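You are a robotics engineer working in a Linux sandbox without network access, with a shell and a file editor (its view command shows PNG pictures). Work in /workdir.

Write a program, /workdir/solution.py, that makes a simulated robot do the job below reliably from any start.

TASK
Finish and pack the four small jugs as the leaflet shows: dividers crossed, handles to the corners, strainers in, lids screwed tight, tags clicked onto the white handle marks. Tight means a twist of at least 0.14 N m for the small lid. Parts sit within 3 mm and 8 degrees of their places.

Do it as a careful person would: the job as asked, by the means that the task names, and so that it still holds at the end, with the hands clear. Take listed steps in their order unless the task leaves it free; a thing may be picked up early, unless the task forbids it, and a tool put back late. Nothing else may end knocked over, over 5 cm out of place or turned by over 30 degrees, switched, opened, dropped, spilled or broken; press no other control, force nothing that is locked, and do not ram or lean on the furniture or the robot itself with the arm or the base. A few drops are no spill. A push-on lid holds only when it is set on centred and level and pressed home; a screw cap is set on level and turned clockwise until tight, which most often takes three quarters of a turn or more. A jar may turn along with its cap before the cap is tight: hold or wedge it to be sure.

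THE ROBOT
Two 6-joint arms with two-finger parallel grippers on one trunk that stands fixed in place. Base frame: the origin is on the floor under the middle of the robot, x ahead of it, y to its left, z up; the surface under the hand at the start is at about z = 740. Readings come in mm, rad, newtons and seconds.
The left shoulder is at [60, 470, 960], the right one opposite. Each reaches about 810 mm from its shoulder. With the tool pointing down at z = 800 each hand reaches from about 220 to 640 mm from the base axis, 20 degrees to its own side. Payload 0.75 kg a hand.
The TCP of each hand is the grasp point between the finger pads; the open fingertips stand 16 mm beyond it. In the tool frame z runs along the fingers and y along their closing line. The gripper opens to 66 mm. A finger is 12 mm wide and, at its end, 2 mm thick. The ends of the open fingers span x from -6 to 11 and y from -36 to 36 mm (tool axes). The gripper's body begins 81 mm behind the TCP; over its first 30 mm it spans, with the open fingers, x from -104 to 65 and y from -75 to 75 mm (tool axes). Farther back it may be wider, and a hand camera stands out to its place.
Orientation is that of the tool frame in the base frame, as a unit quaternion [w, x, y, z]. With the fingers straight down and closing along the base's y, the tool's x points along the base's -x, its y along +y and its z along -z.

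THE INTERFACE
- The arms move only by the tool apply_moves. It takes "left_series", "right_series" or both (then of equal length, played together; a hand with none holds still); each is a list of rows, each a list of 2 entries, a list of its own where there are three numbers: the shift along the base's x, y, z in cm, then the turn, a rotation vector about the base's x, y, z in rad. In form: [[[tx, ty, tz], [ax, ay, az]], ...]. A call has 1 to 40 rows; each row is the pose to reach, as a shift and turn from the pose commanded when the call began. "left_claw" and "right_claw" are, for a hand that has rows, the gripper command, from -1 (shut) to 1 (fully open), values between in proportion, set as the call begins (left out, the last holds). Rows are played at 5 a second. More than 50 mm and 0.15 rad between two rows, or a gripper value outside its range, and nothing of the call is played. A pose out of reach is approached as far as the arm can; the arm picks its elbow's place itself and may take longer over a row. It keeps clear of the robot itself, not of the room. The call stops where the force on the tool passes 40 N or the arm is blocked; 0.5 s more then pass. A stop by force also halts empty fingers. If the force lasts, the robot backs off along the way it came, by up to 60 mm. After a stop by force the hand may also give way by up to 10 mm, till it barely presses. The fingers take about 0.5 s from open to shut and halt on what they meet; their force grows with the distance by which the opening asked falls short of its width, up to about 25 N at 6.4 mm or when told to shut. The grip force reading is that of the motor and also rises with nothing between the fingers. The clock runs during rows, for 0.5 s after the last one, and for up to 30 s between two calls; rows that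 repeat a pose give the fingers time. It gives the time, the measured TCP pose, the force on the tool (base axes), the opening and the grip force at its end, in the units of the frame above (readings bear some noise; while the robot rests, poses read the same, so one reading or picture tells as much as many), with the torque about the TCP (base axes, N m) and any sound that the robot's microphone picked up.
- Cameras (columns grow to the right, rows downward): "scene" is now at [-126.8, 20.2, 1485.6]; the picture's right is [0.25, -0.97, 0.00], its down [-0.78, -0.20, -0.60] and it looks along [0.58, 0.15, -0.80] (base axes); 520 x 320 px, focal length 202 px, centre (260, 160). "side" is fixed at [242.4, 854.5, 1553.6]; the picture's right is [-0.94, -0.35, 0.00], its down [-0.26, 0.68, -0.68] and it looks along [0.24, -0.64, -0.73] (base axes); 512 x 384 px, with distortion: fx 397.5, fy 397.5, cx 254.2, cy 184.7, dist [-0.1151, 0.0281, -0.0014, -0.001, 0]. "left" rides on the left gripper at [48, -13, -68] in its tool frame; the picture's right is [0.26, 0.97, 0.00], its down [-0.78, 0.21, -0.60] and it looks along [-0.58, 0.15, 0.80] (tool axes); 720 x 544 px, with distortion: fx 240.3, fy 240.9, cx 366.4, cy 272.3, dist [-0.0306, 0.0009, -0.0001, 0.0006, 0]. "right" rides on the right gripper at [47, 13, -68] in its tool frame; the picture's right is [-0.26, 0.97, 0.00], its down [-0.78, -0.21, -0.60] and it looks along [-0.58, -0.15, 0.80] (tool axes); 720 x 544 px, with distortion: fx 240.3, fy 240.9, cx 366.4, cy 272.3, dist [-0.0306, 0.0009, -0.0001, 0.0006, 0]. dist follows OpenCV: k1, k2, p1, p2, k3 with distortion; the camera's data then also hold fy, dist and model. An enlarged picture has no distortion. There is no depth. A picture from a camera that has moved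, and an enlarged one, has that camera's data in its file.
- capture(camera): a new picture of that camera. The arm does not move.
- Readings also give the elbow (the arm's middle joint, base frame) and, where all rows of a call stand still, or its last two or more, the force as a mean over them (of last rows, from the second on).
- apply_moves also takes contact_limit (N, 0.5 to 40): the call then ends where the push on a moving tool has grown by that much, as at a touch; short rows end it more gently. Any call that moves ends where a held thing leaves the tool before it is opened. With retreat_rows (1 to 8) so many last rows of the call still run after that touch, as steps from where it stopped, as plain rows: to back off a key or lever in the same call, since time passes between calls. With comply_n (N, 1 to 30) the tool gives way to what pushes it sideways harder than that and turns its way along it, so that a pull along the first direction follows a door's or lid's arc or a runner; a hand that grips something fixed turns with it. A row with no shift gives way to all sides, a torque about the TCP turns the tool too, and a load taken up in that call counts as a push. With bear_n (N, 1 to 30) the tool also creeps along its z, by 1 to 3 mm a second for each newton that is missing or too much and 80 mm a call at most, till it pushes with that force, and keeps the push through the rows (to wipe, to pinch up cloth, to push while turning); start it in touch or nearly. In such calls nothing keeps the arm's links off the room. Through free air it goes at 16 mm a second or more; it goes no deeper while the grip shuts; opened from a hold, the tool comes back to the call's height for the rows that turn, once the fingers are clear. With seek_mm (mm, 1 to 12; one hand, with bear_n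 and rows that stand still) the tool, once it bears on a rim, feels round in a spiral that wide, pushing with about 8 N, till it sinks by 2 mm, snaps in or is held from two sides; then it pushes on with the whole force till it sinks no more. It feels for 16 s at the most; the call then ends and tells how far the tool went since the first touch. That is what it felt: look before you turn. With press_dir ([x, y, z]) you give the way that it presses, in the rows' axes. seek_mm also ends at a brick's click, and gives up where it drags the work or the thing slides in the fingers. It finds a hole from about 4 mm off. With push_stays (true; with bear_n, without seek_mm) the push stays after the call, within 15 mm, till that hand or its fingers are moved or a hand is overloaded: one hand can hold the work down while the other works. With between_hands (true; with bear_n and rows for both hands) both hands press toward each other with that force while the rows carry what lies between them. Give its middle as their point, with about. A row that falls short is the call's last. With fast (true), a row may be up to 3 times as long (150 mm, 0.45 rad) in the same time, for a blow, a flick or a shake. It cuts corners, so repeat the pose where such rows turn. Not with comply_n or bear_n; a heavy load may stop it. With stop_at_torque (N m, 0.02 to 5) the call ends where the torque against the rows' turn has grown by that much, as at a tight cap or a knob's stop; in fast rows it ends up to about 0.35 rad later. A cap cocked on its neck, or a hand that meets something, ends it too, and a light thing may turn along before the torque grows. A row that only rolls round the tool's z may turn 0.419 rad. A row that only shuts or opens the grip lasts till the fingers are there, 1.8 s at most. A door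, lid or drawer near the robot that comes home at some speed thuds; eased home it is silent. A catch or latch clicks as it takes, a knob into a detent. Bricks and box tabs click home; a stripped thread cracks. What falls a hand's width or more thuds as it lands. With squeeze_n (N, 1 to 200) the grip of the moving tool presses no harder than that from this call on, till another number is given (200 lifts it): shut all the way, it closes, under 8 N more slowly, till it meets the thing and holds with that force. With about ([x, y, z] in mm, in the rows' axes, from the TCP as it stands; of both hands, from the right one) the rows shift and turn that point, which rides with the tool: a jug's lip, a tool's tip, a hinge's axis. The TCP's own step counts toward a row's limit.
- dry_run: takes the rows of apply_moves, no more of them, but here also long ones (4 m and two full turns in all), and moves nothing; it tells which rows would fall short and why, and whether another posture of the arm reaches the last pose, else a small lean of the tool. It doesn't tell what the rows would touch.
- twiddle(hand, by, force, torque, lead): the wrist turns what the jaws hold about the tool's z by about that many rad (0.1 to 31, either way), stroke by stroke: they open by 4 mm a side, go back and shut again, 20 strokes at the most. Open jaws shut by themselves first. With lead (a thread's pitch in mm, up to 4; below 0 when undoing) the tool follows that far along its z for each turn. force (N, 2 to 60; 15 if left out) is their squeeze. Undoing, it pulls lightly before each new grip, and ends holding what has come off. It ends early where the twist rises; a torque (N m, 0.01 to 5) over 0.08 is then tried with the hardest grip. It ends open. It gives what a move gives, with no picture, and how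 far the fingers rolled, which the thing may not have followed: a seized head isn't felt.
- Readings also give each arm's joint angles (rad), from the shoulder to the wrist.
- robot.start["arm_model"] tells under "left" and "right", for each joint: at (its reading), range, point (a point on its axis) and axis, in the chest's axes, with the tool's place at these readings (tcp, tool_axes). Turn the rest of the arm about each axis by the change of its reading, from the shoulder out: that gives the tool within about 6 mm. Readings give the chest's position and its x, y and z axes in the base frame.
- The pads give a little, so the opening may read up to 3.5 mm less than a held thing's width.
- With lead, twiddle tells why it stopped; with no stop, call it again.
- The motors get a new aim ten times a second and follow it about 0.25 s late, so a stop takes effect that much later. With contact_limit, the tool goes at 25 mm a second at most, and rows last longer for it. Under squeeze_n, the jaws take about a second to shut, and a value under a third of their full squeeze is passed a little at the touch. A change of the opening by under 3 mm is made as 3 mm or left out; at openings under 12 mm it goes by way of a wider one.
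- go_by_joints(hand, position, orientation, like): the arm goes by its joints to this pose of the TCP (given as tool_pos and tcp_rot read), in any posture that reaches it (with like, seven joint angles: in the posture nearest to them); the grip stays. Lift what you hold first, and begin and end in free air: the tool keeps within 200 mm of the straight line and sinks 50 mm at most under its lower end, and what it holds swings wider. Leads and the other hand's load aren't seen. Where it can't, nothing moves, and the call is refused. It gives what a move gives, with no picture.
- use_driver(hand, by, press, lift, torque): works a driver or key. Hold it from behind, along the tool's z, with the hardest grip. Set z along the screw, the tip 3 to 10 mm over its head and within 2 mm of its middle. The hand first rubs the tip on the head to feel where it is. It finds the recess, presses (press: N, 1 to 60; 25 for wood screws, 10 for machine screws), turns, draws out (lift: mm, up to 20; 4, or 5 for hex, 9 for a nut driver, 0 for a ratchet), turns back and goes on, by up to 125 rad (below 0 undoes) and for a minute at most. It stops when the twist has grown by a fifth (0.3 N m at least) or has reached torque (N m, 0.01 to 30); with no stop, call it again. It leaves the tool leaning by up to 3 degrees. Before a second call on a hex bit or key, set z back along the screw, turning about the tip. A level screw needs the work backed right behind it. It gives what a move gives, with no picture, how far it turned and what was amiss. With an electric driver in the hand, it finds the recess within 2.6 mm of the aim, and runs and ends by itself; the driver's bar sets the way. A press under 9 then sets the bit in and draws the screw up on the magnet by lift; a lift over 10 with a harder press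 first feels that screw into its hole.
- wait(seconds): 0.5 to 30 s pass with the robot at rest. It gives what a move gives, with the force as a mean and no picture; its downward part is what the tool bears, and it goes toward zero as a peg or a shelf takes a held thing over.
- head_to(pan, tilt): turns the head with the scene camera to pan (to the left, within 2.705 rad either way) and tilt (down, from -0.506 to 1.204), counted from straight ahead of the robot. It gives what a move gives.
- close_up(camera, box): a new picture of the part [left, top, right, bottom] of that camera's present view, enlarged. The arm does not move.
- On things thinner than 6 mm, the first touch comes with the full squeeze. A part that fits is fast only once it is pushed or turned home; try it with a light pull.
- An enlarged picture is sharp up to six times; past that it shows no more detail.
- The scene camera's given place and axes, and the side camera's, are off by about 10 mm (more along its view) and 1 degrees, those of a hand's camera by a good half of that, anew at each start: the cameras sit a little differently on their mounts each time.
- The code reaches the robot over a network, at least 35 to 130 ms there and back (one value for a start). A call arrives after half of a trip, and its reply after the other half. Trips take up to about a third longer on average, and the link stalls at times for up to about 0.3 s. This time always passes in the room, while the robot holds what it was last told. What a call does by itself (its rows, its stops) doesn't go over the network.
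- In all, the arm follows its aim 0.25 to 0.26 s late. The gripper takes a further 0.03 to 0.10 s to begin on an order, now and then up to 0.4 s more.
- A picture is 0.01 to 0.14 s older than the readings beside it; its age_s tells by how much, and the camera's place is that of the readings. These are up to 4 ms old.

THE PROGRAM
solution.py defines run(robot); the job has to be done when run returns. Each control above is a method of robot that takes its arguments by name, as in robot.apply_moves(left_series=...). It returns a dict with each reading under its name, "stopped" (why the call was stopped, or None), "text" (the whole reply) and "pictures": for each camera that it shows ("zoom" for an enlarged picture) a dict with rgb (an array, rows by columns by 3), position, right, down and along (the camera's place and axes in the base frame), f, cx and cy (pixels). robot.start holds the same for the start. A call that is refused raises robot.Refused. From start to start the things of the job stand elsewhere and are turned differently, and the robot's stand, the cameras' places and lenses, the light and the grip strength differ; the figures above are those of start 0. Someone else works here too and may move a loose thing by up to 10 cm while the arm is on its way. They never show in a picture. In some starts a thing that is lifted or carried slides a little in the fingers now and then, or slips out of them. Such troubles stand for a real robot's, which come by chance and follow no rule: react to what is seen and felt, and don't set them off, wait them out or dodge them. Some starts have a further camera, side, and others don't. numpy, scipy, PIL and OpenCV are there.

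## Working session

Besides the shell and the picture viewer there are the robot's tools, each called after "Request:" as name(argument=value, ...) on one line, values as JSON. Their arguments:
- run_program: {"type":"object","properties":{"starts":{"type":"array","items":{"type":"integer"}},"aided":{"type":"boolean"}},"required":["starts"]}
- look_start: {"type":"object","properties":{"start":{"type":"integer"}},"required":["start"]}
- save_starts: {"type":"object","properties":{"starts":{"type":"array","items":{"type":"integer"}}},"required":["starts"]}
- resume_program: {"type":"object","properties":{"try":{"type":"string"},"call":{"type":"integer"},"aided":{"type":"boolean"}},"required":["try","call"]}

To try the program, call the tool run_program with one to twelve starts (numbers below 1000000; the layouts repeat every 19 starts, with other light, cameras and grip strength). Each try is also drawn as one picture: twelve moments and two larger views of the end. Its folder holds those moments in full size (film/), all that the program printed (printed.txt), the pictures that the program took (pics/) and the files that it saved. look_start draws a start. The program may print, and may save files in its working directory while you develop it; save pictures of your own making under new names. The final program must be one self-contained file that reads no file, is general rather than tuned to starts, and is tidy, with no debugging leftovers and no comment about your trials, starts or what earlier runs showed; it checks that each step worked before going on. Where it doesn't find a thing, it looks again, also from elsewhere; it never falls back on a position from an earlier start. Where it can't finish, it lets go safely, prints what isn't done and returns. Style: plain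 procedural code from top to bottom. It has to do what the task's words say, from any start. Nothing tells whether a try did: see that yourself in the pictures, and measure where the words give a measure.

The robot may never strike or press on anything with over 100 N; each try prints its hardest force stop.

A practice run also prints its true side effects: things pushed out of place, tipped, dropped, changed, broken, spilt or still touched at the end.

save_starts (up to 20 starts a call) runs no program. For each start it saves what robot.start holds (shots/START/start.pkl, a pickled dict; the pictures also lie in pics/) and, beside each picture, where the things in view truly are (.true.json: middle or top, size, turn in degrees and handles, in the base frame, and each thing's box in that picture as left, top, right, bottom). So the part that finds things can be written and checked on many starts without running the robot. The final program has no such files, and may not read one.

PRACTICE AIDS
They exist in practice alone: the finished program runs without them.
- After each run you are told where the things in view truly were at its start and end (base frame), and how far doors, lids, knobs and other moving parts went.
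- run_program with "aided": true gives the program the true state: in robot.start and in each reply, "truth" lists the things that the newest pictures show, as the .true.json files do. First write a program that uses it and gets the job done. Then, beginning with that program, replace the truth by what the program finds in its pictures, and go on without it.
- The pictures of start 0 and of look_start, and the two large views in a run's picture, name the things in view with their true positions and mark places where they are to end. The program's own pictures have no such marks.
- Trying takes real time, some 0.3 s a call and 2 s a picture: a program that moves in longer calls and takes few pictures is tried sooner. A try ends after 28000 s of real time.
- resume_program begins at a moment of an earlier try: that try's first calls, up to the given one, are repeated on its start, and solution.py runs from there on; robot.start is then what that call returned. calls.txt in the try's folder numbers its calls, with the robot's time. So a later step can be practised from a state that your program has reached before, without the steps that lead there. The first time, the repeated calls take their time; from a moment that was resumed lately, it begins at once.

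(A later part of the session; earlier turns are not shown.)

```bash
cd /workdir && cat src/58_locate.py src/60_grasp.py
```

```text
# ---------------------------------------------------------------- keeping track of the things

ROUND = np.arange(0, 360, 10)
# For each kind: how many there are, the turns that are searched, and the least score of a find.
STOCK = {"carton": (1, np.arange(-45, 45, 1), 0.3), "divider": (1, np.arange(-180, 0, 1), 0.3),
         "cross divider": (1, np.arange(-180, 0, 1), 0.3), "jug": (4, ROUND, 0.28), "lid": (4, ROUND, 0.25),
         "strainer": (4, (0,), 0.4), "rail": (1, np.arange(-110, -70, 1), 0.3), "tag": (4, (-90,), 0.22)}
WORKTOP = np.array([(260, -400), (780, 740)])
LOOKOUTS = {"left": ((420, 560, 1060, 20, 5, 20), (560, 560, 1060, 0, 12, 0), (480, 330, 1080, -30, 10, -30),
                     (380, 120, 1020, -50, 15, -50)),
            "right": ((380, -280, 960, 10, 0, 0), (400, -60, 960, 50, 8, 50), (560, -240, 980, 20, 12, 20),
                      (560, -110, 980, 40, 20, 40))}


def relocate(thing, pose):
    """Gives a thing a new pose; what rests on it goes along."""
    change = pose @ inverse(thing["pose"])
    for other in world["things"]:
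        if rests_on(other, thing):
            other["pose"] = twist(untwist(change @ other["pose"]))


def unclaimed(found, kind, but=None):
    """Those of the candidates that are good enough, and not where another thing of the sort is known to be."""
    sort = ("divider", "cross divider") if "divider" in kind else (kind,)
    taken = [thing["pose"][:2, 3] for thing in things(*sort) if thing is not but]
    return [pose for pose, score in found
            if score > STOCK[kind][2] and all(np.linalg.norm(pose[:2, 3] - place) > 25 for place in taken)]


def refine(views, thing):
    """Fits a standing thing to the views that show it best."""
    def shown(view):
        return len(drawn(view, thing, thing["pose"])) / np.linalg.norm(view["pose"][:3, 3] - thing["pose"][:3, 3])

    views = sorted(views, key=shown)[-5:]
    pose = nudged(thing["pose"], fit(views, thing, (3, 3, 3, 0.1, 0.1, 3), 4)[0])
    thing["pose"] = standing(*pose[:3, 3], yaw_of(pose))


def take_stock(views):
    """Finds all things of the job; where some are missing, it looks again from elsewhere."""
    for attempt in range(3):
        for kind, (count, yaws, _) in STOCK.items():
            area = WORKTOP
            if kind == "tag":
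                area = [rail["pose"][:2, 3] + ((-20, -140), (20, 140)) for rail in things("rail")]
                area = area[0] if area else None
            if len(things(kind)) < count and area is not None:
                found = candidates(views, kind, TABLE + TOPS[kind][1], *area, yaws)
                trace("found", kind, *["(%d %d %d: %.2f)" % (p[0, 3], p[1, 3], yaw_of(p), s) for p, s in found[:count + 2]])  # DBG
                for pose in unclaimed(found, kind)[:count - len(things(kind))]:
                    thing = {"kind": kind, "pose": pose, "on": None}
                    world["things"].append(thing)
                    refine(views, thing)
        missing = [kind for kind in STOCK if len(things(kind)) < STOCK[kind][0]]
        if not missing:
            return
        views = []
        for hand in HANDS:
            for place in LOOKOUTS[hand]:
                lookout = within_reach(hand, pointing(place[:3], *place[3:]), 50 * attempt)
                follow(hand, arc(hand, tool(hand), lookout))
                views.append(look(hand))
            follow(hand, arc(hand, tool(hand), REST[hand]))
    raise Trouble("not found: " + ", ".join(missing))


def bounds(thing, pose, margin):
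    dots = LOAD_DOTS[thing["kind"]]
    return carry(pose, list(itertools.product(*zip(dots.min(0) - margin, dots.max(0) + margin))))


def holder(thing):
    return next((hand for hand in HANDS if world[hand]["held"] is thing), None)


def put(view, thing, pose):
    """Notes where a view shows a thing."""
    hand = holder(thing)
    if hand:
        thing["grasp"] = inverse(view["tools"][hand]) @ pose
    relocate(thing, pose)


def match(view, thing, reach, yaws):
    """Moves a thing to where a view shows it within reach (mm); gives the share of its outline found, or 0."""
    before, held = pose_in(view, thing), holder(thing)
    pose, best = before, 0.0
    spread = (2, 2, 2, 3, 3, 3) if held else (3, 3, {"tag": 2.5, "rail": 0.05}.get(thing["kind"], 0.8), 0.15, 0.15, 3)
    searches = [(1.0, 0, ()), (0.92, reach, yaws)] + [(0.84, 2, ROUND)] * (thing["kind"] in ("jug", "lid") and not held)
    for enough, area, turns in searches:
        if best > enough:
            break
        put(view, thing, pose if turns is ROUND else before)
        if area:
            put(view, thing, nudged(thing["pose"], search([view], thing, area, turns, 1.5 if area > 4 else 1.0)[0]))
        nudge, _, found = fit([view], thing, spread, 2.5)
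        if found > max(best + 0.03, 0.45):
            pose, best = nudged(thing["pose"], nudge), found
    trace("match", thing["kind"], pose[:3, 3], float(yaw_of(pose)), float(tilt_of(pose)), "by", between(before, pose), "found", float(best), float(found))  # DBG
    put(view, thing, pose if held else standing(*pose[:3, 3], yaw_of(pose)))
    return best


def spot(hand, thing, reach=8.0):
    """Takes a close look at a standing thing; tells whether it is near where it was thought to be."""
    yaws = {"jug": range(-16, 17, 4), "lid": range(-12, 13, 6), "strainer": (0,), "tag": (0,)}
    view = look(hand, bounds(thing, thing["pose"], reach))
    return match(view, thing, reach, yaws.get(thing["kind"], (-1.5, -0.7, 0, 0.7, 1.5)))


def find_again(hand, thing):
    """Searches for a thing that has been moved, first from here and then from other places."""
    kind, place = thing["kind"], thing["pose"][:3, 3].copy()
    z = TABLE + TOPS[kind][1]
    for k in range(6):
        if k:
            heading = bearing(hand, place) + (0, 0, 40, -40, 0, 60)[k]
            above = (place[0], place[1], max(z + TOPS[kind][0] + 130 + 15 * k, 960))
            travel(hand, clear_above(hand, pointing(above, heading, 10, heading)))
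        view = look(hand)
        found = candidates([view], kind, z, place[:2] - 130 - 25 * k, place[:2] + 130 + 25 * k, STOCK[kind][1])
        trace("found", kind, *["(%d %d %d: %.2f)" % (p[0, 3], p[1, 3], yaw_of(p), s) for p, s in found[:5]])  # DBG
        before = thing["pose"]
        for pose in unclaimed(found, kind, thing)[:2]:
            relocate(thing, pose)
            if match(view, thing, 4, (0,)):
                return
            relocate(thing, before)
    raise Trouble("a %s is not to be found" % kind)


def in_place(hand, thing, within=3.0):
    """Looks for a thing; tells whether it was within so many mm of where it was thought to be."""
    before = thing["pose"]
    if not spot(hand, thing):
        if holder(thing):
            raise Trouble("the %s is not in the hand" % thing["kind"])
        if thing["on"] is None:
            find_again(hand, thing)
        elif in_place(hand, thing["on"]) and not spot(hand, thing, 16):
            raise Trouble("a %s is not where it was put" % thing["kind"])
    change = between(before, thing["pose"])
    return np.linalg.norm(change[:2]) < within and abs(change[5]) < 2.5 * within


def check_hold(hand):
    """Measures how the held thing sits in the fingers."""
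    thing = world[hand]["held"]
    view = look(hand, bounds(thing, tool(hand) @ thing["grasp"], 5))
    for _ in range(2):
        pose = pose_in(view, thing)
        nudge, _, found = fit([view], thing, (2, 2, 2, 3, 3, 3), 3.5)
        put(view, thing, nudged(pose, nudge))
    trace("hold", thing["kind"], "pose", thing["pose"][:3, 3], float(yaw_of(thing["pose"])), "tilt", float(tilt_of(thing["pose"])), "found", float(found))  # DBG
    return found > 0.4


# ---------------------------------------------------------------- choosing grasps

# For each kind, its width between the fingers and the opening with which they come.
WIDTHS = {"carton": (4, 24), "divider": (3, 22), "cross divider": (3, 22), "jug": (59, 66), "lid": (59, 66),
          "strainer": (42.4, 56), "tag": (21, 34)}
HOVER = 55.0
GENTLE = 14.0                   # N; a harder grip squashes a tag's clip
GIVE = np.radians([0.3, 0.25, 0.3, 1.3, 0.3, 0])        # of each joint, for a load of 1 N m


def pinch(point, yaw, lean, depth, x):
    """The tool's pose that has a point between the pads, so far behind the tips and at the tool's x."""
    return pointing(point, yaw, lean, yaw) @ shift(-x, 0, depth - TIP)


def grasps(kind):
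    """The tool's poses for holding a kind, in its frame, each with a cost."""
    leans = (0, 8, -8, 16, -16, 24, 32)
    if "divider" in kind:
        flap = 1 if kind == "divider" else -1
        spots = [((x * end, 0, CARD_HEIGHT - 8), 0, x / 30) for x in (28, 50, 75, 98) for end in (1, -1)]
        spots += [((end * (CARD_LENGTH - CARD_HALF), end * flap * 17, CARD_HEIGHT - 8), 90, 4) for end in (1, -1)]
        depth = 12
    elif kind == "carton":
        middle, leans, depth = (INNER + OUTER) / 2, (0, 12, -12), 12
        spots = [((-middle, y, WALL_TOP - 8), 90, 0) for y in range(-90, 91, 30)]
        spots += [((x, middle, WALL_TOP - 8), 0, 0) for x in range(-90, 91, 30)]
    elif kind == "jug":
        spots, depth = [((0, 0, RIM - 10), yaw, abs(yaw) / 20) for yaw in (0, 15, -15, 30, -30)], 12
    elif kind == "lid":
        spots, depth = [((0, 0, CAP_LOW + 7.5), yaw, abs(yaw) / 40) for yaw in (0, 25, -25, 50, -50)], 3.5
    elif kind == "strainer":
        spots, depth = [((0, 0, STRAINER_TOP - 1), yaw, 0) for yaw in range(0, 180, 30)], 5
    else:
        spots, depth = [((0, 0, -5), 0, 0)], 4
    return [(pinch(point, yaw + flip, lean, depth, 0 if kind == "lid" and not lean else PAD), cost + abs(lean) / 10)
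            for point, yaw, cost in spots for flip in (0, 180) for lean in leans]


def reach_cost(hand, pose, rise):
    """How awkward a pose is for the arm, also when raised; infinite where it is out of reach."""
    spare = min(leeway(hand, pose), leeway(hand, shift(z=rise) @ pose))
    return np.inf if spare < 0 else max(0, 16 - spare) / 6


def room_cost(hand, pose, opening, tree):
    free = min(clearance(tree, hand_dots(hand, shift(z=z) @ pose, opening)) for z in (0, 25))
    return np.inf if free < 3.5 else max(0, 14 - free) / 3


def best_grasp(hand, thing, start, goals, rise, extra=lambda grasp: 0):
    """The cheapest way for a hand to take a thing from a pose to one of the goals: cost, grasp and goal.

    rise: from how high above it the goal is approached; extra: a grasp's further cost.
    The cost is infinite where there is no way.
    """
    width, opening = WIDTHS[thing["kind"]]
    tree = obstacles(hand, thing, *[lid for lid in things("lid") if lid["on"] is thing])
    options, best = [], (np.inf, None, None)
    for grasp, cost in grasps(thing["kind"]):
        cost += reach_cost(hand, start @ grasp, 35) + extra(grasp)
        if cost < np.inf:
            ends = sorted((reach_cost(hand, goal @ grasp, rise), k) for k, goal in enumerate(goals))
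            options.append((cost, grasp, ends))
    for cost, grasp, ends in sorted(options, key=lambda option: option[0] + option[2][0][0]):
        if cost + ends[0][0] >= best[0]:
            break
        cost += room_cost(hand, start @ grasp, opening, tree)
        for end, k in ends:
            if cost + end < best[0]:
                total = cost + end + room_cost(hand, goals[k] @ grasp, min(opening, width + 8), tree)
                best = min(best, (total, grasp, goals[k]), key=lambda option: option[0])
    return best


# ---------------------------------------------------------------- picking up and setting down

def above(hand, pose, height):
    return within_reach(hand, shift(z=height) @ pose)


def bear(hand, pose, push, point=(0, 0, 0)):
    """Aims the tool at a pose, and strains its soft joints so that a point of it pushes with about that force (N)."""
    joints = joints_for(hand, pose)
    strain = GIVE * (jacobian(hand, joints, carry(pose, point))[:3].T @ push) / 1000
    world[hand]["way"] = np.zeros(6)
    aim = command(hand, joints + strain, np.zeros(6))
    return drive(hand, line(world[hand]["aim"], aim, 8) + [aim])


def held_up(hand):
    """Whether the tool stays where it is under a light push downward."""
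    start, joints = tool(hand)[2, 3], joints_now(hand)
    for _ in range(3):
        if force(hand)[2] > 8:
            break
        play(hand, [shift(z=-3) @ world[hand]["aim"]] * 2)
        if start - tool(hand)[2, 3] > 1.5:
            learn(hand, joints_now(hand) - joints)
            return False
    return True


def lower(hand, pose, point=(0, 0, 0), step=10.0, beyond=0.0):
    """Goes down to a pose, or so many mm beyond, in corrected steps; gives the height that is left.

    Where it is held up, the arm eases off and stays.
    """
    arm = world[hand]
    for _ in range(30):
        height, bands = tool(hand)[2, 3] - pose[2, 3], (arm["bias"].copy(), arm["way"].copy())
        if height + beyond < 1.5:
            break
        down = min(step, height + beyond, max(4.0, height - 1) if beyond else step)
        down = height + beyond if height + beyond - down < 3 else down
        servo(hand, shift(z=height - down) @ pose, point, max(2.0, 0.4 * down))
        if height - (tool(hand)[2, 3] - pose[2, 3]) < 0.3 * down and down > 3 and held_up(hand):
            height = tool(hand)[2, 3] - pose[2, 3]
            arm["bias"], arm["way"] = bands
            drive(hand, [command(hand, joints_now(hand), arm["way"])])
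            return height
        if down < 3:
            break
    return tool(hand)[2, 3] - pose[2, 3]


def fits_grip(hand, thing):
    """Whether the fingers' opening is that of a hold on the thing."""
    return gap(hand) > 0.7 and abs(gap(hand) - WIDTHS[thing["kind"]][0] + 1.5) < 3.5


def shut_on(hand, thing, grasp):
    """Shuts the fingers; tells whether they hold the thing."""
    grip(hand, 0, squeeze_n=GENTLE if thing["kind"] == "tag" else 200)
    if not fits_grip(hand, thing):
        return False
    if holder(thing):
        world[holder(thing)]["held"] = None
    world[hand]["held"] = thing
    held = inverse(tool(hand)) @ thing["pose"]
    thing["grasp"] = shift(y=-carry(held @ grasp, (PAD, 0, TIP))[1]) @ held
    return True


def close_on(hand, thing, grasp):
    """Brings the fingers round a thing and shuts them; False if it was elsewhere or is not held."""
    opening = WIDTHS[thing["kind"]][1]
    sunk = TOPS[thing["kind"]][0] - carry(grasp, (PAD, 0, TIP))[2]
    travel(hand, above(hand, thing["pose"] @ grasp, sunk + HOVER), opening)
    if not in_place(hand, thing, 9):
        return False
    go(hand, above(hand, thing["pose"] @ grasp, sunk + 20), 15)
    if not in_place(hand, thing, 4):
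        return False
    for _ in range(3):
        servo(hand, shift(z=sunk + 10) @ thing["pose"] @ grasp)
        settle(hand, shift(z=sunk + 7) @ thing["pose"] @ grasp, 1.3)
        left = lower(hand, thing["pose"] @ grasp)
        trace("AT", thing["kind"], between(thing["pose"] @ grasp, tool(hand)))  # DBG
        if left > -(3 if thing["kind"] in ("lid", "tag") else 6):
            break
        go(hand, above(hand, thing["pose"] @ grasp, sunk + 25), 8)
    if left < 4 and shut_on(hand, thing, grasp):
        return True
    grip(hand, opening)
    go(hand, above(hand, tool(hand), sunk + HOVER), 15)
    return False


def let_go(hand, opening, rise):
    """Opens the fingers and draws them straight up."""
    thing, world[hand]["held"] = world[hand]["held"], None
    if thing:
        relocate(thing, standing(*thing["pose"][:3, 3], yaw_of(thing["pose"])))
    if grip(hand, opening) < opening - 3:
        go(hand, shift(z=6) @ tool(hand))
        grip(hand, opening)
    go(hand, above(hand, tool(hand), rise), 8)


def holding(hand, pose):
    """The tool's pose that has the held thing at a pose."""
    return pose @ inverse(world[hand]["held"]["grasp"])


def pick(hand, thing, plan):
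    """Takes a thing up with the grasp that the plan gives, and gives the plan's goal."""
    for _ in range(6):
        cost, grasp, goal = plan()
        if cost == np.inf:
            break
        trace("PICK", hand, thing["kind"], float(cost), grasp[:3, 3], "lean", float(tilt_of(grasp)), "yaw", float(yaw_of(grasp)))  # DBG
        if close_on(hand, thing, grasp):
            thing["from"] = thing["pose"] if thing["pose"][2, 3] < TABLE + TOPS[thing["kind"]][1] + 12 else thing["from"]
            return goal
    raise Trouble("the %s hand could not take a %s" % (hand, thing["kind"]))
```

```bash
cd /workdir && cat src/45_find.py src/50_calibrate.py src/55_space.py src/65_relay.py src/68_carton.py
```

```text
# ---------------------------------------------------------------- finding things

def top_outline(kind):
    """The level edges at the top of a thing."""
    rows = OUTLINES[kind](1000 * UP)
    rows = rows[(np.abs(rows[:, 2] - TOPS[kind][0]) < 6) & (np.abs(rows[:, 5]) < 0.3)]
    return rows[::len(rows) // 90 + 1]


def edge_maps(view, colours, grid, blur):
    """Over a level grid, how well the picture shows an edge of each pair of colours that faces each of 16 ways."""
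    pixels = project(view, grid)
    right, down = slopes_at(view, pixels, blur)
    by_x, by_y = (np.nan_to_num(np.gradient(pixels, axis=axis)).astype(np.float32) for axis in (0, 1))
    both = np.einsum("ijk,ijk->ij", right, right) + np.einsum("ijk,ijk->ij", down, down) + 1e-5
    maps = np.zeros((len(colours), 16, *both.shape), np.float32)
    for way, (x, y, _) in enumerate(radial(np.arange(8) * 22.5).astype(np.float32)):
        along = unit(x * by_y - y * by_x)
        step = right * along[..., 1:] - down * along[..., :1]
        size = np.sqrt(np.einsum("ijk,ijk->ij", step, step))
        strength = (size ** 2 / both) ** 2 * size / (size + 0.12)
        for k, pair in enumerate(colours.astype(np.float32)):
            first, second = step @ pair[:3] / (size + 1e-4), step @ pair[3:] / (size + 1e-4)
            maps[k, way] = strength * np.clip(5 * np.maximum(first, second) - 0.5, 0, 1)
            maps[k, way + 8] = strength * np.clip(-5 * np.minimum(first, second) - 0.5, 0, 1)
    return maps


def candidates(views, kind, z, low, high, yaws, step=2.0):
    """Poses of a kind with its origin at a height, inside an area, best first with their scores."""
    rows = top_outline(kind)
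    border = int(np.linalg.norm(rows[:, :2], axis=1).max() / step) + 2
    xs, ys = (np.arange(a - border * step, b + border * step, step) for a, b in zip(low, high))
    grid = np.stack(np.meshgrid(xs, ys, [z + TOPS[kind][0]], indexing="ij"), -1)[:, :, 0]
    colours, which = np.unique(rows[:, 9:], axis=0, return_inverse=True)
    total, weight = 0.0, np.full(grid.shape[:2], 0.3, np.float32)
    for view in views:
        coarse = grid[::3, ::3].reshape(-1, 3)
        shown = in_sight(view, {"kind": kind}, shift(z=-999), coarse).reshape(grid[::3, ::3].shape[:2])
        shown = cv2.resize(shown.astype(np.float32), None, fx=3, fy=3)[:len(xs), :len(ys)]
        if shown.mean() > 0.08:
            away = np.linalg.norm(grid - view["pose"][:3, 3], axis=-1)
            trust = shown * np.minimum(1, (view["focus"][0] / away) ** 2).astype(np.float32)
            blur = max(0.8, round(0.4 * step * view["focus"][0] / away[shown > 0].min()))
            total = total + trust * edge_maps(view, colours, grid, blur)
            weight += trust
    if np.ndim(total) == 0:
        return []
    total /= weight
    best = np.zeros((2, len(xs) - 2 * border, len(ys) - 2 * border), np.float32)
    for yaw in yaws:
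        placed = moved(turn("z", yaw), rows)
        across = np.cross(placed[:, 3:6], UP)
        across *= np.sign((across * placed[:, 6:9]).sum(1, keepdims=True))
        ways = np.round(np.degrees(np.arctan2(across[:, 1], across[:, 0])) / 22.5).astype(int) % 16
        score = np.zeros_like(best[0])
        for colour, way, (i, j) in zip(which.ravel(), ways, np.round(placed[:, :2] / step).astype(int) + border):
            score += total[colour, way, i:i + score.shape[0], j:j + score.shape[1]]
        best[1][score > best[0]] = yaw
        best[0] = np.maximum(best[0], score)
    found = []
    for _ in range(8):
        i, j = np.unravel_index(best[0].argmax(), best[0].shape)
        found.append((standing(xs[i + border], ys[j + border], z, best[1, i, j]), best[0, i, j] / len(rows)))
        cv2.circle(best[0], (int(j), int(i)), int(min(border, 40 / step)), 0, -1)
    return found


# ---------------------------------------------------------------- calibration

# Places of the tool (x, y, z, yaw, lean, toward) from which the hand cameras see the table from many sides.
SURVEY = {"left": ((380, 40, 1015, -32, 18, -139), (372, 0, 1000, -26, 25, -98), (420, 200, 1000, 40, 20, 0),
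                   (550, 165, 985, 14, 12, -22), (540, 227, 992, -93, 19, 53), (384, 208, 1047, -81, 28, 8),
                   (460, 450, 1000, -22, 24, -90), (524, 495, 1000, -33, 23, -53), (420, 540, 1060, 5, 5, 0)),
          "right": ((331, -132, 944, 41, 6, -22), (411, -73, 941, 79, 11, 13), (506, -135, 922, 8, 29, 121),
                    (521, -153, 905, 72, 17, -38), (510, -284, 1012, 61, 27, 55), (390, -172, 1028, -2, 18, -43))}
REST = {"left": pointing((260, 520, 1080), 0), "right": pointing((250, -440, 1020), 0)}


def adjust_mount(hand, views):
    """Sets a hand camera's mount so that the fingers are where its pictures show them."""
    fingers, arm = {"kind": "fingers", "pose": np.eye(4)}, world[hand]
    for reach, step in ((18, 1.5), (1.5, 0.5)):
        own = [dict(view, pose=arm["mount"]) for view in views]
        grid = np.arange(-reach, reach + 0.1, step)
        shifts = np.array(list(itertools.product(grid, grid, grid)))
        total = sum(scores(view, fingers, np.eye(4), shifts, 1.6 * step) for view in own)
        arm["mount"] = shift(*-shifts[total.argmax()]) @ arm["mount"]
    nudge, information, found = fit([dict(view, pose=arm["mount"]) for view in views], fingers, (3, 3, 3, 0.5, 0.5, 0.5), 1.5)
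    if found < 0.4:
        raise Trouble("the %s camera does not show its fingers" % hand)
    arm["mount"] = inverse(twist(nudge)) @ arm["mount"]
    return information / len(views)


def calibrate():
    """Measures how the joints' readings and the hand cameras' mounts are off."""
    views, known = [], {}
    for hand in HANDS:
        follow(hand, arc(hand, tool(hand), REST[hand]))
    for hand in HANDS:
        for k, place in enumerate(SURVEY[hand]):
            follow(hand, arc(hand, tool(hand), pointing(place[:3], *place[3:])), claw=-0.1 if k % 3 == 1 else 1.0)
            views.append(look(hand))
        follow(hand, arc(hand, tool(hand), REST[hand]), claw=1.0)
        known[hand] = adjust_mount(hand, [view for view in views if view["camera"] == hand])
    errors, fitting = adjust_arms(views, known)
    if fitting < 200:
        raise Trouble("the hand cameras show too little to measure the arms")
    for hand, error in zip(HANDS, errors):
        world[hand]["zero"] = np.radians(error[:6])
        world[hand]["mount"] = twist(error[6:]) @ world[hand]["mount"]
        trace("mount", hand, between(world[hand]["given mount"], world[hand]["mount"]))  # DBG
    for view in views:
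        hand = view["camera"]
        view["tools"][hand] = chain(hand, view["joints"] + world[hand]["zero"])[2]
        view["pose"] = view["tools"][hand] @ world[hand]["mount"]
    return views


# ---------------------------------------------------------------- room to move

DOTS = {kind: dotted(solids, 4) for kind, solids in SOLIDS.items()}
LOAD_DOTS = {kind: dotted(solids, 8) for kind, solids in SOLIDS.items()}
FINGER_DOTS, BODY_DOTS = dotted(FINGER[1], 5), dotted(BODY, 12)
ROOMY = 30.0


def things(*kinds):
    return [thing for thing in world["things"] if thing["kind"] in kinds]


def rests_on(thing, support):
    return thing is not None and (thing is support or rests_on(thing["on"], support))


def other_hand(hand):
    return HANDS[1 - HANDS.index(hand)]


def hand_dots(hand, pose, opening):
    """Balls (x, y, z, radius) that make up a hand and its forearm."""
    finger = FINGER_DOTS + (0, opening / 2, 0)
    elbow, wrist = chain(hand, joints_for(hand, pose))[0][2:4]
    parts = ((carry(pose, np.r_[finger, finger * (1, -1, 1)]), 0), (carry(pose, BODY_DOTS), 3),
             (np.linspace(elbow, wrist, 12), 40))
    return np.concatenate([np.c_[dots, np.full(len(dots), radius)] for dots, radius in parts])


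def obstacles(hand, *skipped):
    """What a hand has to keep clear of: the things that it doesn't hold, and the other hand."""
    dots = [carry(thing["pose"], DOTS[thing["kind"]]) for thing in world["things"]
            if not rests_on(thing, world[hand]["held"]) and not any(thing is one for one in skipped)]
    other = other_hand(hand)
    dots.append(hand_dots(other, tool(other), gap(other))[:, :3])
    return cKDTree(np.concatenate(dots), balanced_tree=False, compact_nodes=False)


def clearance(tree, balls):
    near = tree.query(balls[:, :3], distance_upper_bound=ROOMY + 40)[0]
    return min(ROOMY, (np.minimum(near, balls[:, 2] - TABLE) - balls[:, 3]).min())


def room(hand, pose, opening, tree):
    """The clearance of a hand at a pose, along with what it holds."""
    balls, held = hand_dots(hand, pose, opening), world[hand]["held"]
    if held:
        dots = carry(pose @ held["grasp"], LOAD_DOTS[held["kind"]])
        balls = np.r_[balls, np.c_[dots, np.zeros(len(dots))]]
    return clearance(tree, balls)


def within_reach(hand, pose, inward=0.0):
    """A pose, drawn toward the shoulder as far as is needed to reach it."""
    back = -radial(bearing(hand, carry(pose, (0, 0, -HAND_LENGTH))))[0]
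    for distance in np.arange(inward, inward + 200, 4):
        if leeway(hand, shift(*distance * back) @ pose) > 0:
            break
    return shift(*distance * back) @ pose


def clear_above(hand, pose):
    """A pose, raised till the hand and its load have room there."""
    tree = obstacles(hand)
    for rise in range(0, 240, 15):
        raised = within_reach(hand, shift(z=rise) @ pose)
        if room(hand, raised, gap(hand), tree) >= 20:
            break
    return raised


def route(hand, goal, opening):
    """Tool poses that lead to a goal up, across and down, with 20 mm of room or else as much as there is."""
    start, tree = tool(hand), obstacles(hand)
    ends = [(pose[:3, 3], room(hand, pose, opening, tree)) for pose in (start, goal)]
    lowest, best, most = min(start[2, 3], goal[2, 3]), None, 3.0
    for inward, rise in itertools.product((0, 100), (0, 30, 60, 100, 140, 180, 220, 260, 300)):
        up, over = (within_reach(hand, shift(z=max(0, lowest + rise - pose[2, 3])) @ pose, inward) for pose in (start, goal))
        poses = line(start, up) + arc(hand, up, over) + [over] + line(over, goal, 20)
        joints = np.degrees([joints_for(hand, pose) for pose in poses])
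        if np.abs(np.diff(joints, axis=0)).max() > 40 or min(leeway(hand, pose) for pose in poses) < -3:
            continue
        least = 20.0
        for pose in poses[::-1]:
            free = room(hand, pose, opening, tree)
            if free < min(at_end - 2 + 0.25 * np.linalg.norm(pose[:3, 3] - place) for place, at_end in ends):
                least = min(least, free)
            if least <= most:
                break
        if least > most:
            best, most = poses, least + 1
        if most > 20:
            break
    if best is None:
        raise Trouble("the %s hand finds no free way" % hand)
    trace("route", hand, len(best), float(most), [float(free) for _, free in ends])  # DBG
    return best


def travel(hand, goal, opening=None):
    """Takes the tool to a pose round whatever is in the way, setting the fingers' opening as it goes."""
    if opening is None:
        follow(hand, route(hand, goal, gap(hand)))
    else:
        follow(hand, route(hand, goal, max(opening, gap(hand))), claw=opening / 33 - 1)


def rest(hand):
    if np.linalg.norm(between(tool(hand), REST[hand])[:3]) > 30:
        travel(hand, REST[hand])


# ---------------------------------------------------------------- bringing small parts to the left hand

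HANDY = 6.0                     # the highest cost of a grasp that the left hand takes without help
TAG_RISE = 68.0                 # from so high above its place, a tag's disc passes over the rail or a handle


def stages(thing):
    """Free places that both arms reach."""
    if thing["kind"] == "tag":
        rail = things("rail")[0]["pose"]
        poses = [rail @ standing(x, 0, CLIP, yaw) for x in range(-88, -31, 14) for yaw in (0, 180)]
    else:
        poses = [standing(x, y, thing["pose"][2, 3], 0) for x in range(305, 420, 20) for y in range(-60, 41, 20)]
    others = cKDTree(np.concatenate([carry(other["pose"], DOTS[other["kind"]]) for other in world["things"]
                                     if other is not thing and other["kind"] != "rail"]))
    free = [pose for pose in poses if others.query(carry(pose, LOAD_DOTS[thing["kind"]]))[0].min() > 14]
    return sorted(free, key=lambda pose: pose[0, 3] + 2 * abs(pose[1, 3] + 25))[:12]


def hover(hand, pose_of, support=None):
    """Carries the held thing to a pose that hangs on its hold and on its support, and looks at both there."""
    for _ in range(4):
        travel(hand, within_reach(hand, holding(hand, pose_of())))
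        if not check_hold(hand):
            raise Trouble("the %s is not in the hand" % world[hand]["held"]["kind"])
        if support is None or in_place(hand, support):
            return


def set_down(hand, pose):
    """Sets the held thing down at a pose: a tag on the rail, anything else on the table."""
    thing = world[hand]["held"]
    if thing["kind"] == "tag":
        rail = things("rail")[0]
        local = inverse(rail["pose"]) @ pose
        local[2, 3], rail["pose"][2, 3] = CLIP, thing["from"][2, 3] - CLIP
        hang(hand, thing, rail, local)
        pose = rail["pose"] @ local
    else:
        hover(hand, lambda: shift(z=35) @ pose)
        foot = thing["grasp"][:3, 3]
        settle(hand, holding(hand, shift(z=28) @ pose), 3.0, foot)
        lower(hand, holding(hand, pose), foot)
    relocate(thing, shift(z=pose[2, 3] - thing["pose"][2, 3]) @ thing["pose"])
    let_go(hand, WIDTHS[thing["kind"]][1], 50)


def relay_plan(thing, stage):
    yaws, rise = ((0,), TAG_RISE + 20) if thing["kind"] == "tag" else (range(0, 360, 45), 35)
    return best_grasp("right", thing, thing["pose"], [stage @ turn("z", yaw) for yaw in yaws], rise)


def bring_near(thing, stage):
    """The right hand sets a thing down where the left one can take it."""
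    stage = pick("right", thing, lambda: relay_plan(thing, stage))
    go("right", above("right", tool("right"), 35), 10)
    set_down("right", stage)
    in_place("right", thing)
    rest("right")


def fetch(kind, goals, rise, extra=lambda grasp: 0):
    """The left hand takes the handiest loose thing of a kind for one of the goals; gives the thing and that goal."""
    def plan(thing, start):
        return best_grasp("left", thing, start, goals(), rise, extra)

    thing = world["left"]["held"]
    if thing:
        return thing, min(goals(), key=lambda goal: reach_cost("left", holding("left", goal), rise))
    loose = sorted((one for one in things(kind) if one["on"] is None), key=lambda one: -one["pose"][1, 3])
    cost, thing = min(((plan(one, one["pose"])[0], one) for one in loose), key=lambda option: option[0])
    trace("PLAN", kind, thing["pose"][:3, 3], float(cost))  # DBG
    if cost > HANDY:
        relays = [(plan(one, stage)[0] + 0.3 * k, one, stage) for k, one in enumerate(loose) for stage in stages(one)]
        for relayed, one, stage in sorted(relays, key=lambda option: option[0]):
            if relayed + 2 >= cost:
                break
            rest("left")
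            if relay_plan(one, stage)[0] < np.inf:
                thing = one
                bring_near(thing, stage)
                break
    goal = pick("left", thing, lambda: plan(thing, thing["pose"]))
    go("left", above("left", tool("left"), 35), 10)
    return thing, goal


# ---------------------------------------------------------------- the carton

# The cells in the order of filling, farthest from the left arm first, as places in the carton.
CELLS = [standing(CELL * x, CELL * y, FLOOR, np.degrees(np.arctan2(-y, -x))) for x, y in ((1, -1), (1, 1), (-1, -1), (-1, 1))]
FARTHEST = 562.0                # from the left shoulder to a jug whose lid the upright tool reaches


def the_carton():
    return things("carton")[0]


def overreach(pose):
    """By how much a cell of the carton at this pose is too far away."""
    return max(np.linalg.norm((pose @ cell)[:2, 3] - world["left"]["shoulder"][:2]) for cell in CELLS) - FARTHEST


def pulls(carton):
    """Short, free shifts of the carton toward the left arm, the best first."""
    others = cKDTree(np.concatenate([carry(thing["pose"], DOTS[thing["kind"]]) for thing in world["things"]
                                     if not rests_on(thing, carton)]))
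    walls = carry(carton["pose"], LOAD_DOTS["carton"])

    def cost(way):
        over, length = overreach(shift(*way) @ carton["pose"]), np.linalg.norm(way)
        return length + 5 * max(0, over + 10) + 100 * (over > 0) + 60 * (length > 45)

    ways = sorted((length * way for length in range(14, 170, 6) for way in radial(range(90, 200, 10))), key=cost)
    return [way for way in ways[:120] if min(others.query(walls + share * way)[0].min() for share in (0.5, 1)) > 14]


def draw_carton_near():
    """Slides the carton toward the left arm by its wall, if a cell is out of that arm's reach."""
    carton = the_carton()

    def plan():
        for way in pulls(carton)[:12:3]:
            def off_centre(grasp):
                return abs(np.cross(unit(way), (carton["pose"] @ grasp)[:3, 3] - carton["pose"][:3, 3])[2]) / 15

            best = best_grasp("left", carton, carton["pose"], [shift(*way) @ carton["pose"]], 50, off_centre)
            if best[0] < np.inf:
                return best
        return np.inf, None, None

    for _ in range(2):
        if world["left"]["held"] or overreach(carton["pose"]) < 0 or plan()[0] == np.inf:
            return
        goal, height = pick("left", carton, plan), carton["pose"][2, 3]
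        go("left", holding("left", goal), 6)
        relocate(carton, shift(z=height - carton["pose"][2, 3]) @ carton["pose"])
        let_go("left", 20, 90)
        in_place("left", carton)
        trace("PULLED", between(goal, carton["pose"]), float(overreach(carton["pose"])))  # DBG


def place_of(thing):
    """Where a jug or a divider is to stand."""
    return the_carton()["pose"] @ thing["cell"]


def plan_in_carton(thing):
    return best_grasp("left", thing, thing["pose"], [place_of(thing)], WALL_TOP + 8 if thing["on"] is None else 12)


def release_in_carton(thing):
    relocate(thing, shift(z=place_of(thing)[2, 3] - thing["pose"][2, 3]) @ thing["pose"])
    thing["on"] = the_carton()
    let_go("left", WIDTHS[thing["kind"]][1], 85)


def stand(thing):
    """Lets the held jug or divider down on its place from just above it."""
    foot = thing["grasp"][:3, 3]
    servo("left", holding("left", place_of(thing) @ shift(1, 0, 10)), foot)
    settle("left", holding("left", place_of(thing) @ shift(z=5)), 0.8, foot, 10, 3.5)
    trace("LEFT", between(place_of(thing), thing["pose"]))  # DBG
    release_in_carton(thing)


def off_place(thing):
    """Looks from above at a jug or a divider in the carton; gives how far it is off, 8 degrees counting as 3 mm."""
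    away = (tool("left") - thing["pose"])[:3, 3]
    if np.hypot(*away[:2]) > 70 or away[2] < TOPS[thing["kind"]][0] + 45:
        cost, grasp, _ = plan_in_carton(thing)
        if cost == np.inf:
            raise Trouble("a %s in the carton is out of reach" % thing["kind"])
        travel("left", above("left", thing["pose"] @ grasp, 85), WIDTHS[thing["kind"]][1])
    in_place("left", the_carton())
    in_place("left", thing)
    off = inverse(place_of(thing)) @ thing["pose"]
    trace("OFF", thing["kind"], off[:3, 3], float(yaw_of(off)))  # DBG
    return max(np.hypot(*off[:2, 3]), np.hypot(*(off @ shift(-20))[:2, 3] + (20, 0)), abs(yaw_of(off)) * 3 / 8)


def centre(thing, within):
    """Measures how a jug or a divider stands in the carton, and sets it right where it is off."""
    for attempt in range(5):
        if not holder(thing):
            if off_place(thing) < within + (2.8 - within) * attempt / 4:
                return
            pick("left", thing, lambda: plan_in_carton(thing))
            go("left", above("left", tool("left"), 12), 4)
        check_hold("left")
        stand(thing)
    raise Trouble("a %s does not stay on its place" % thing["kind"])
```

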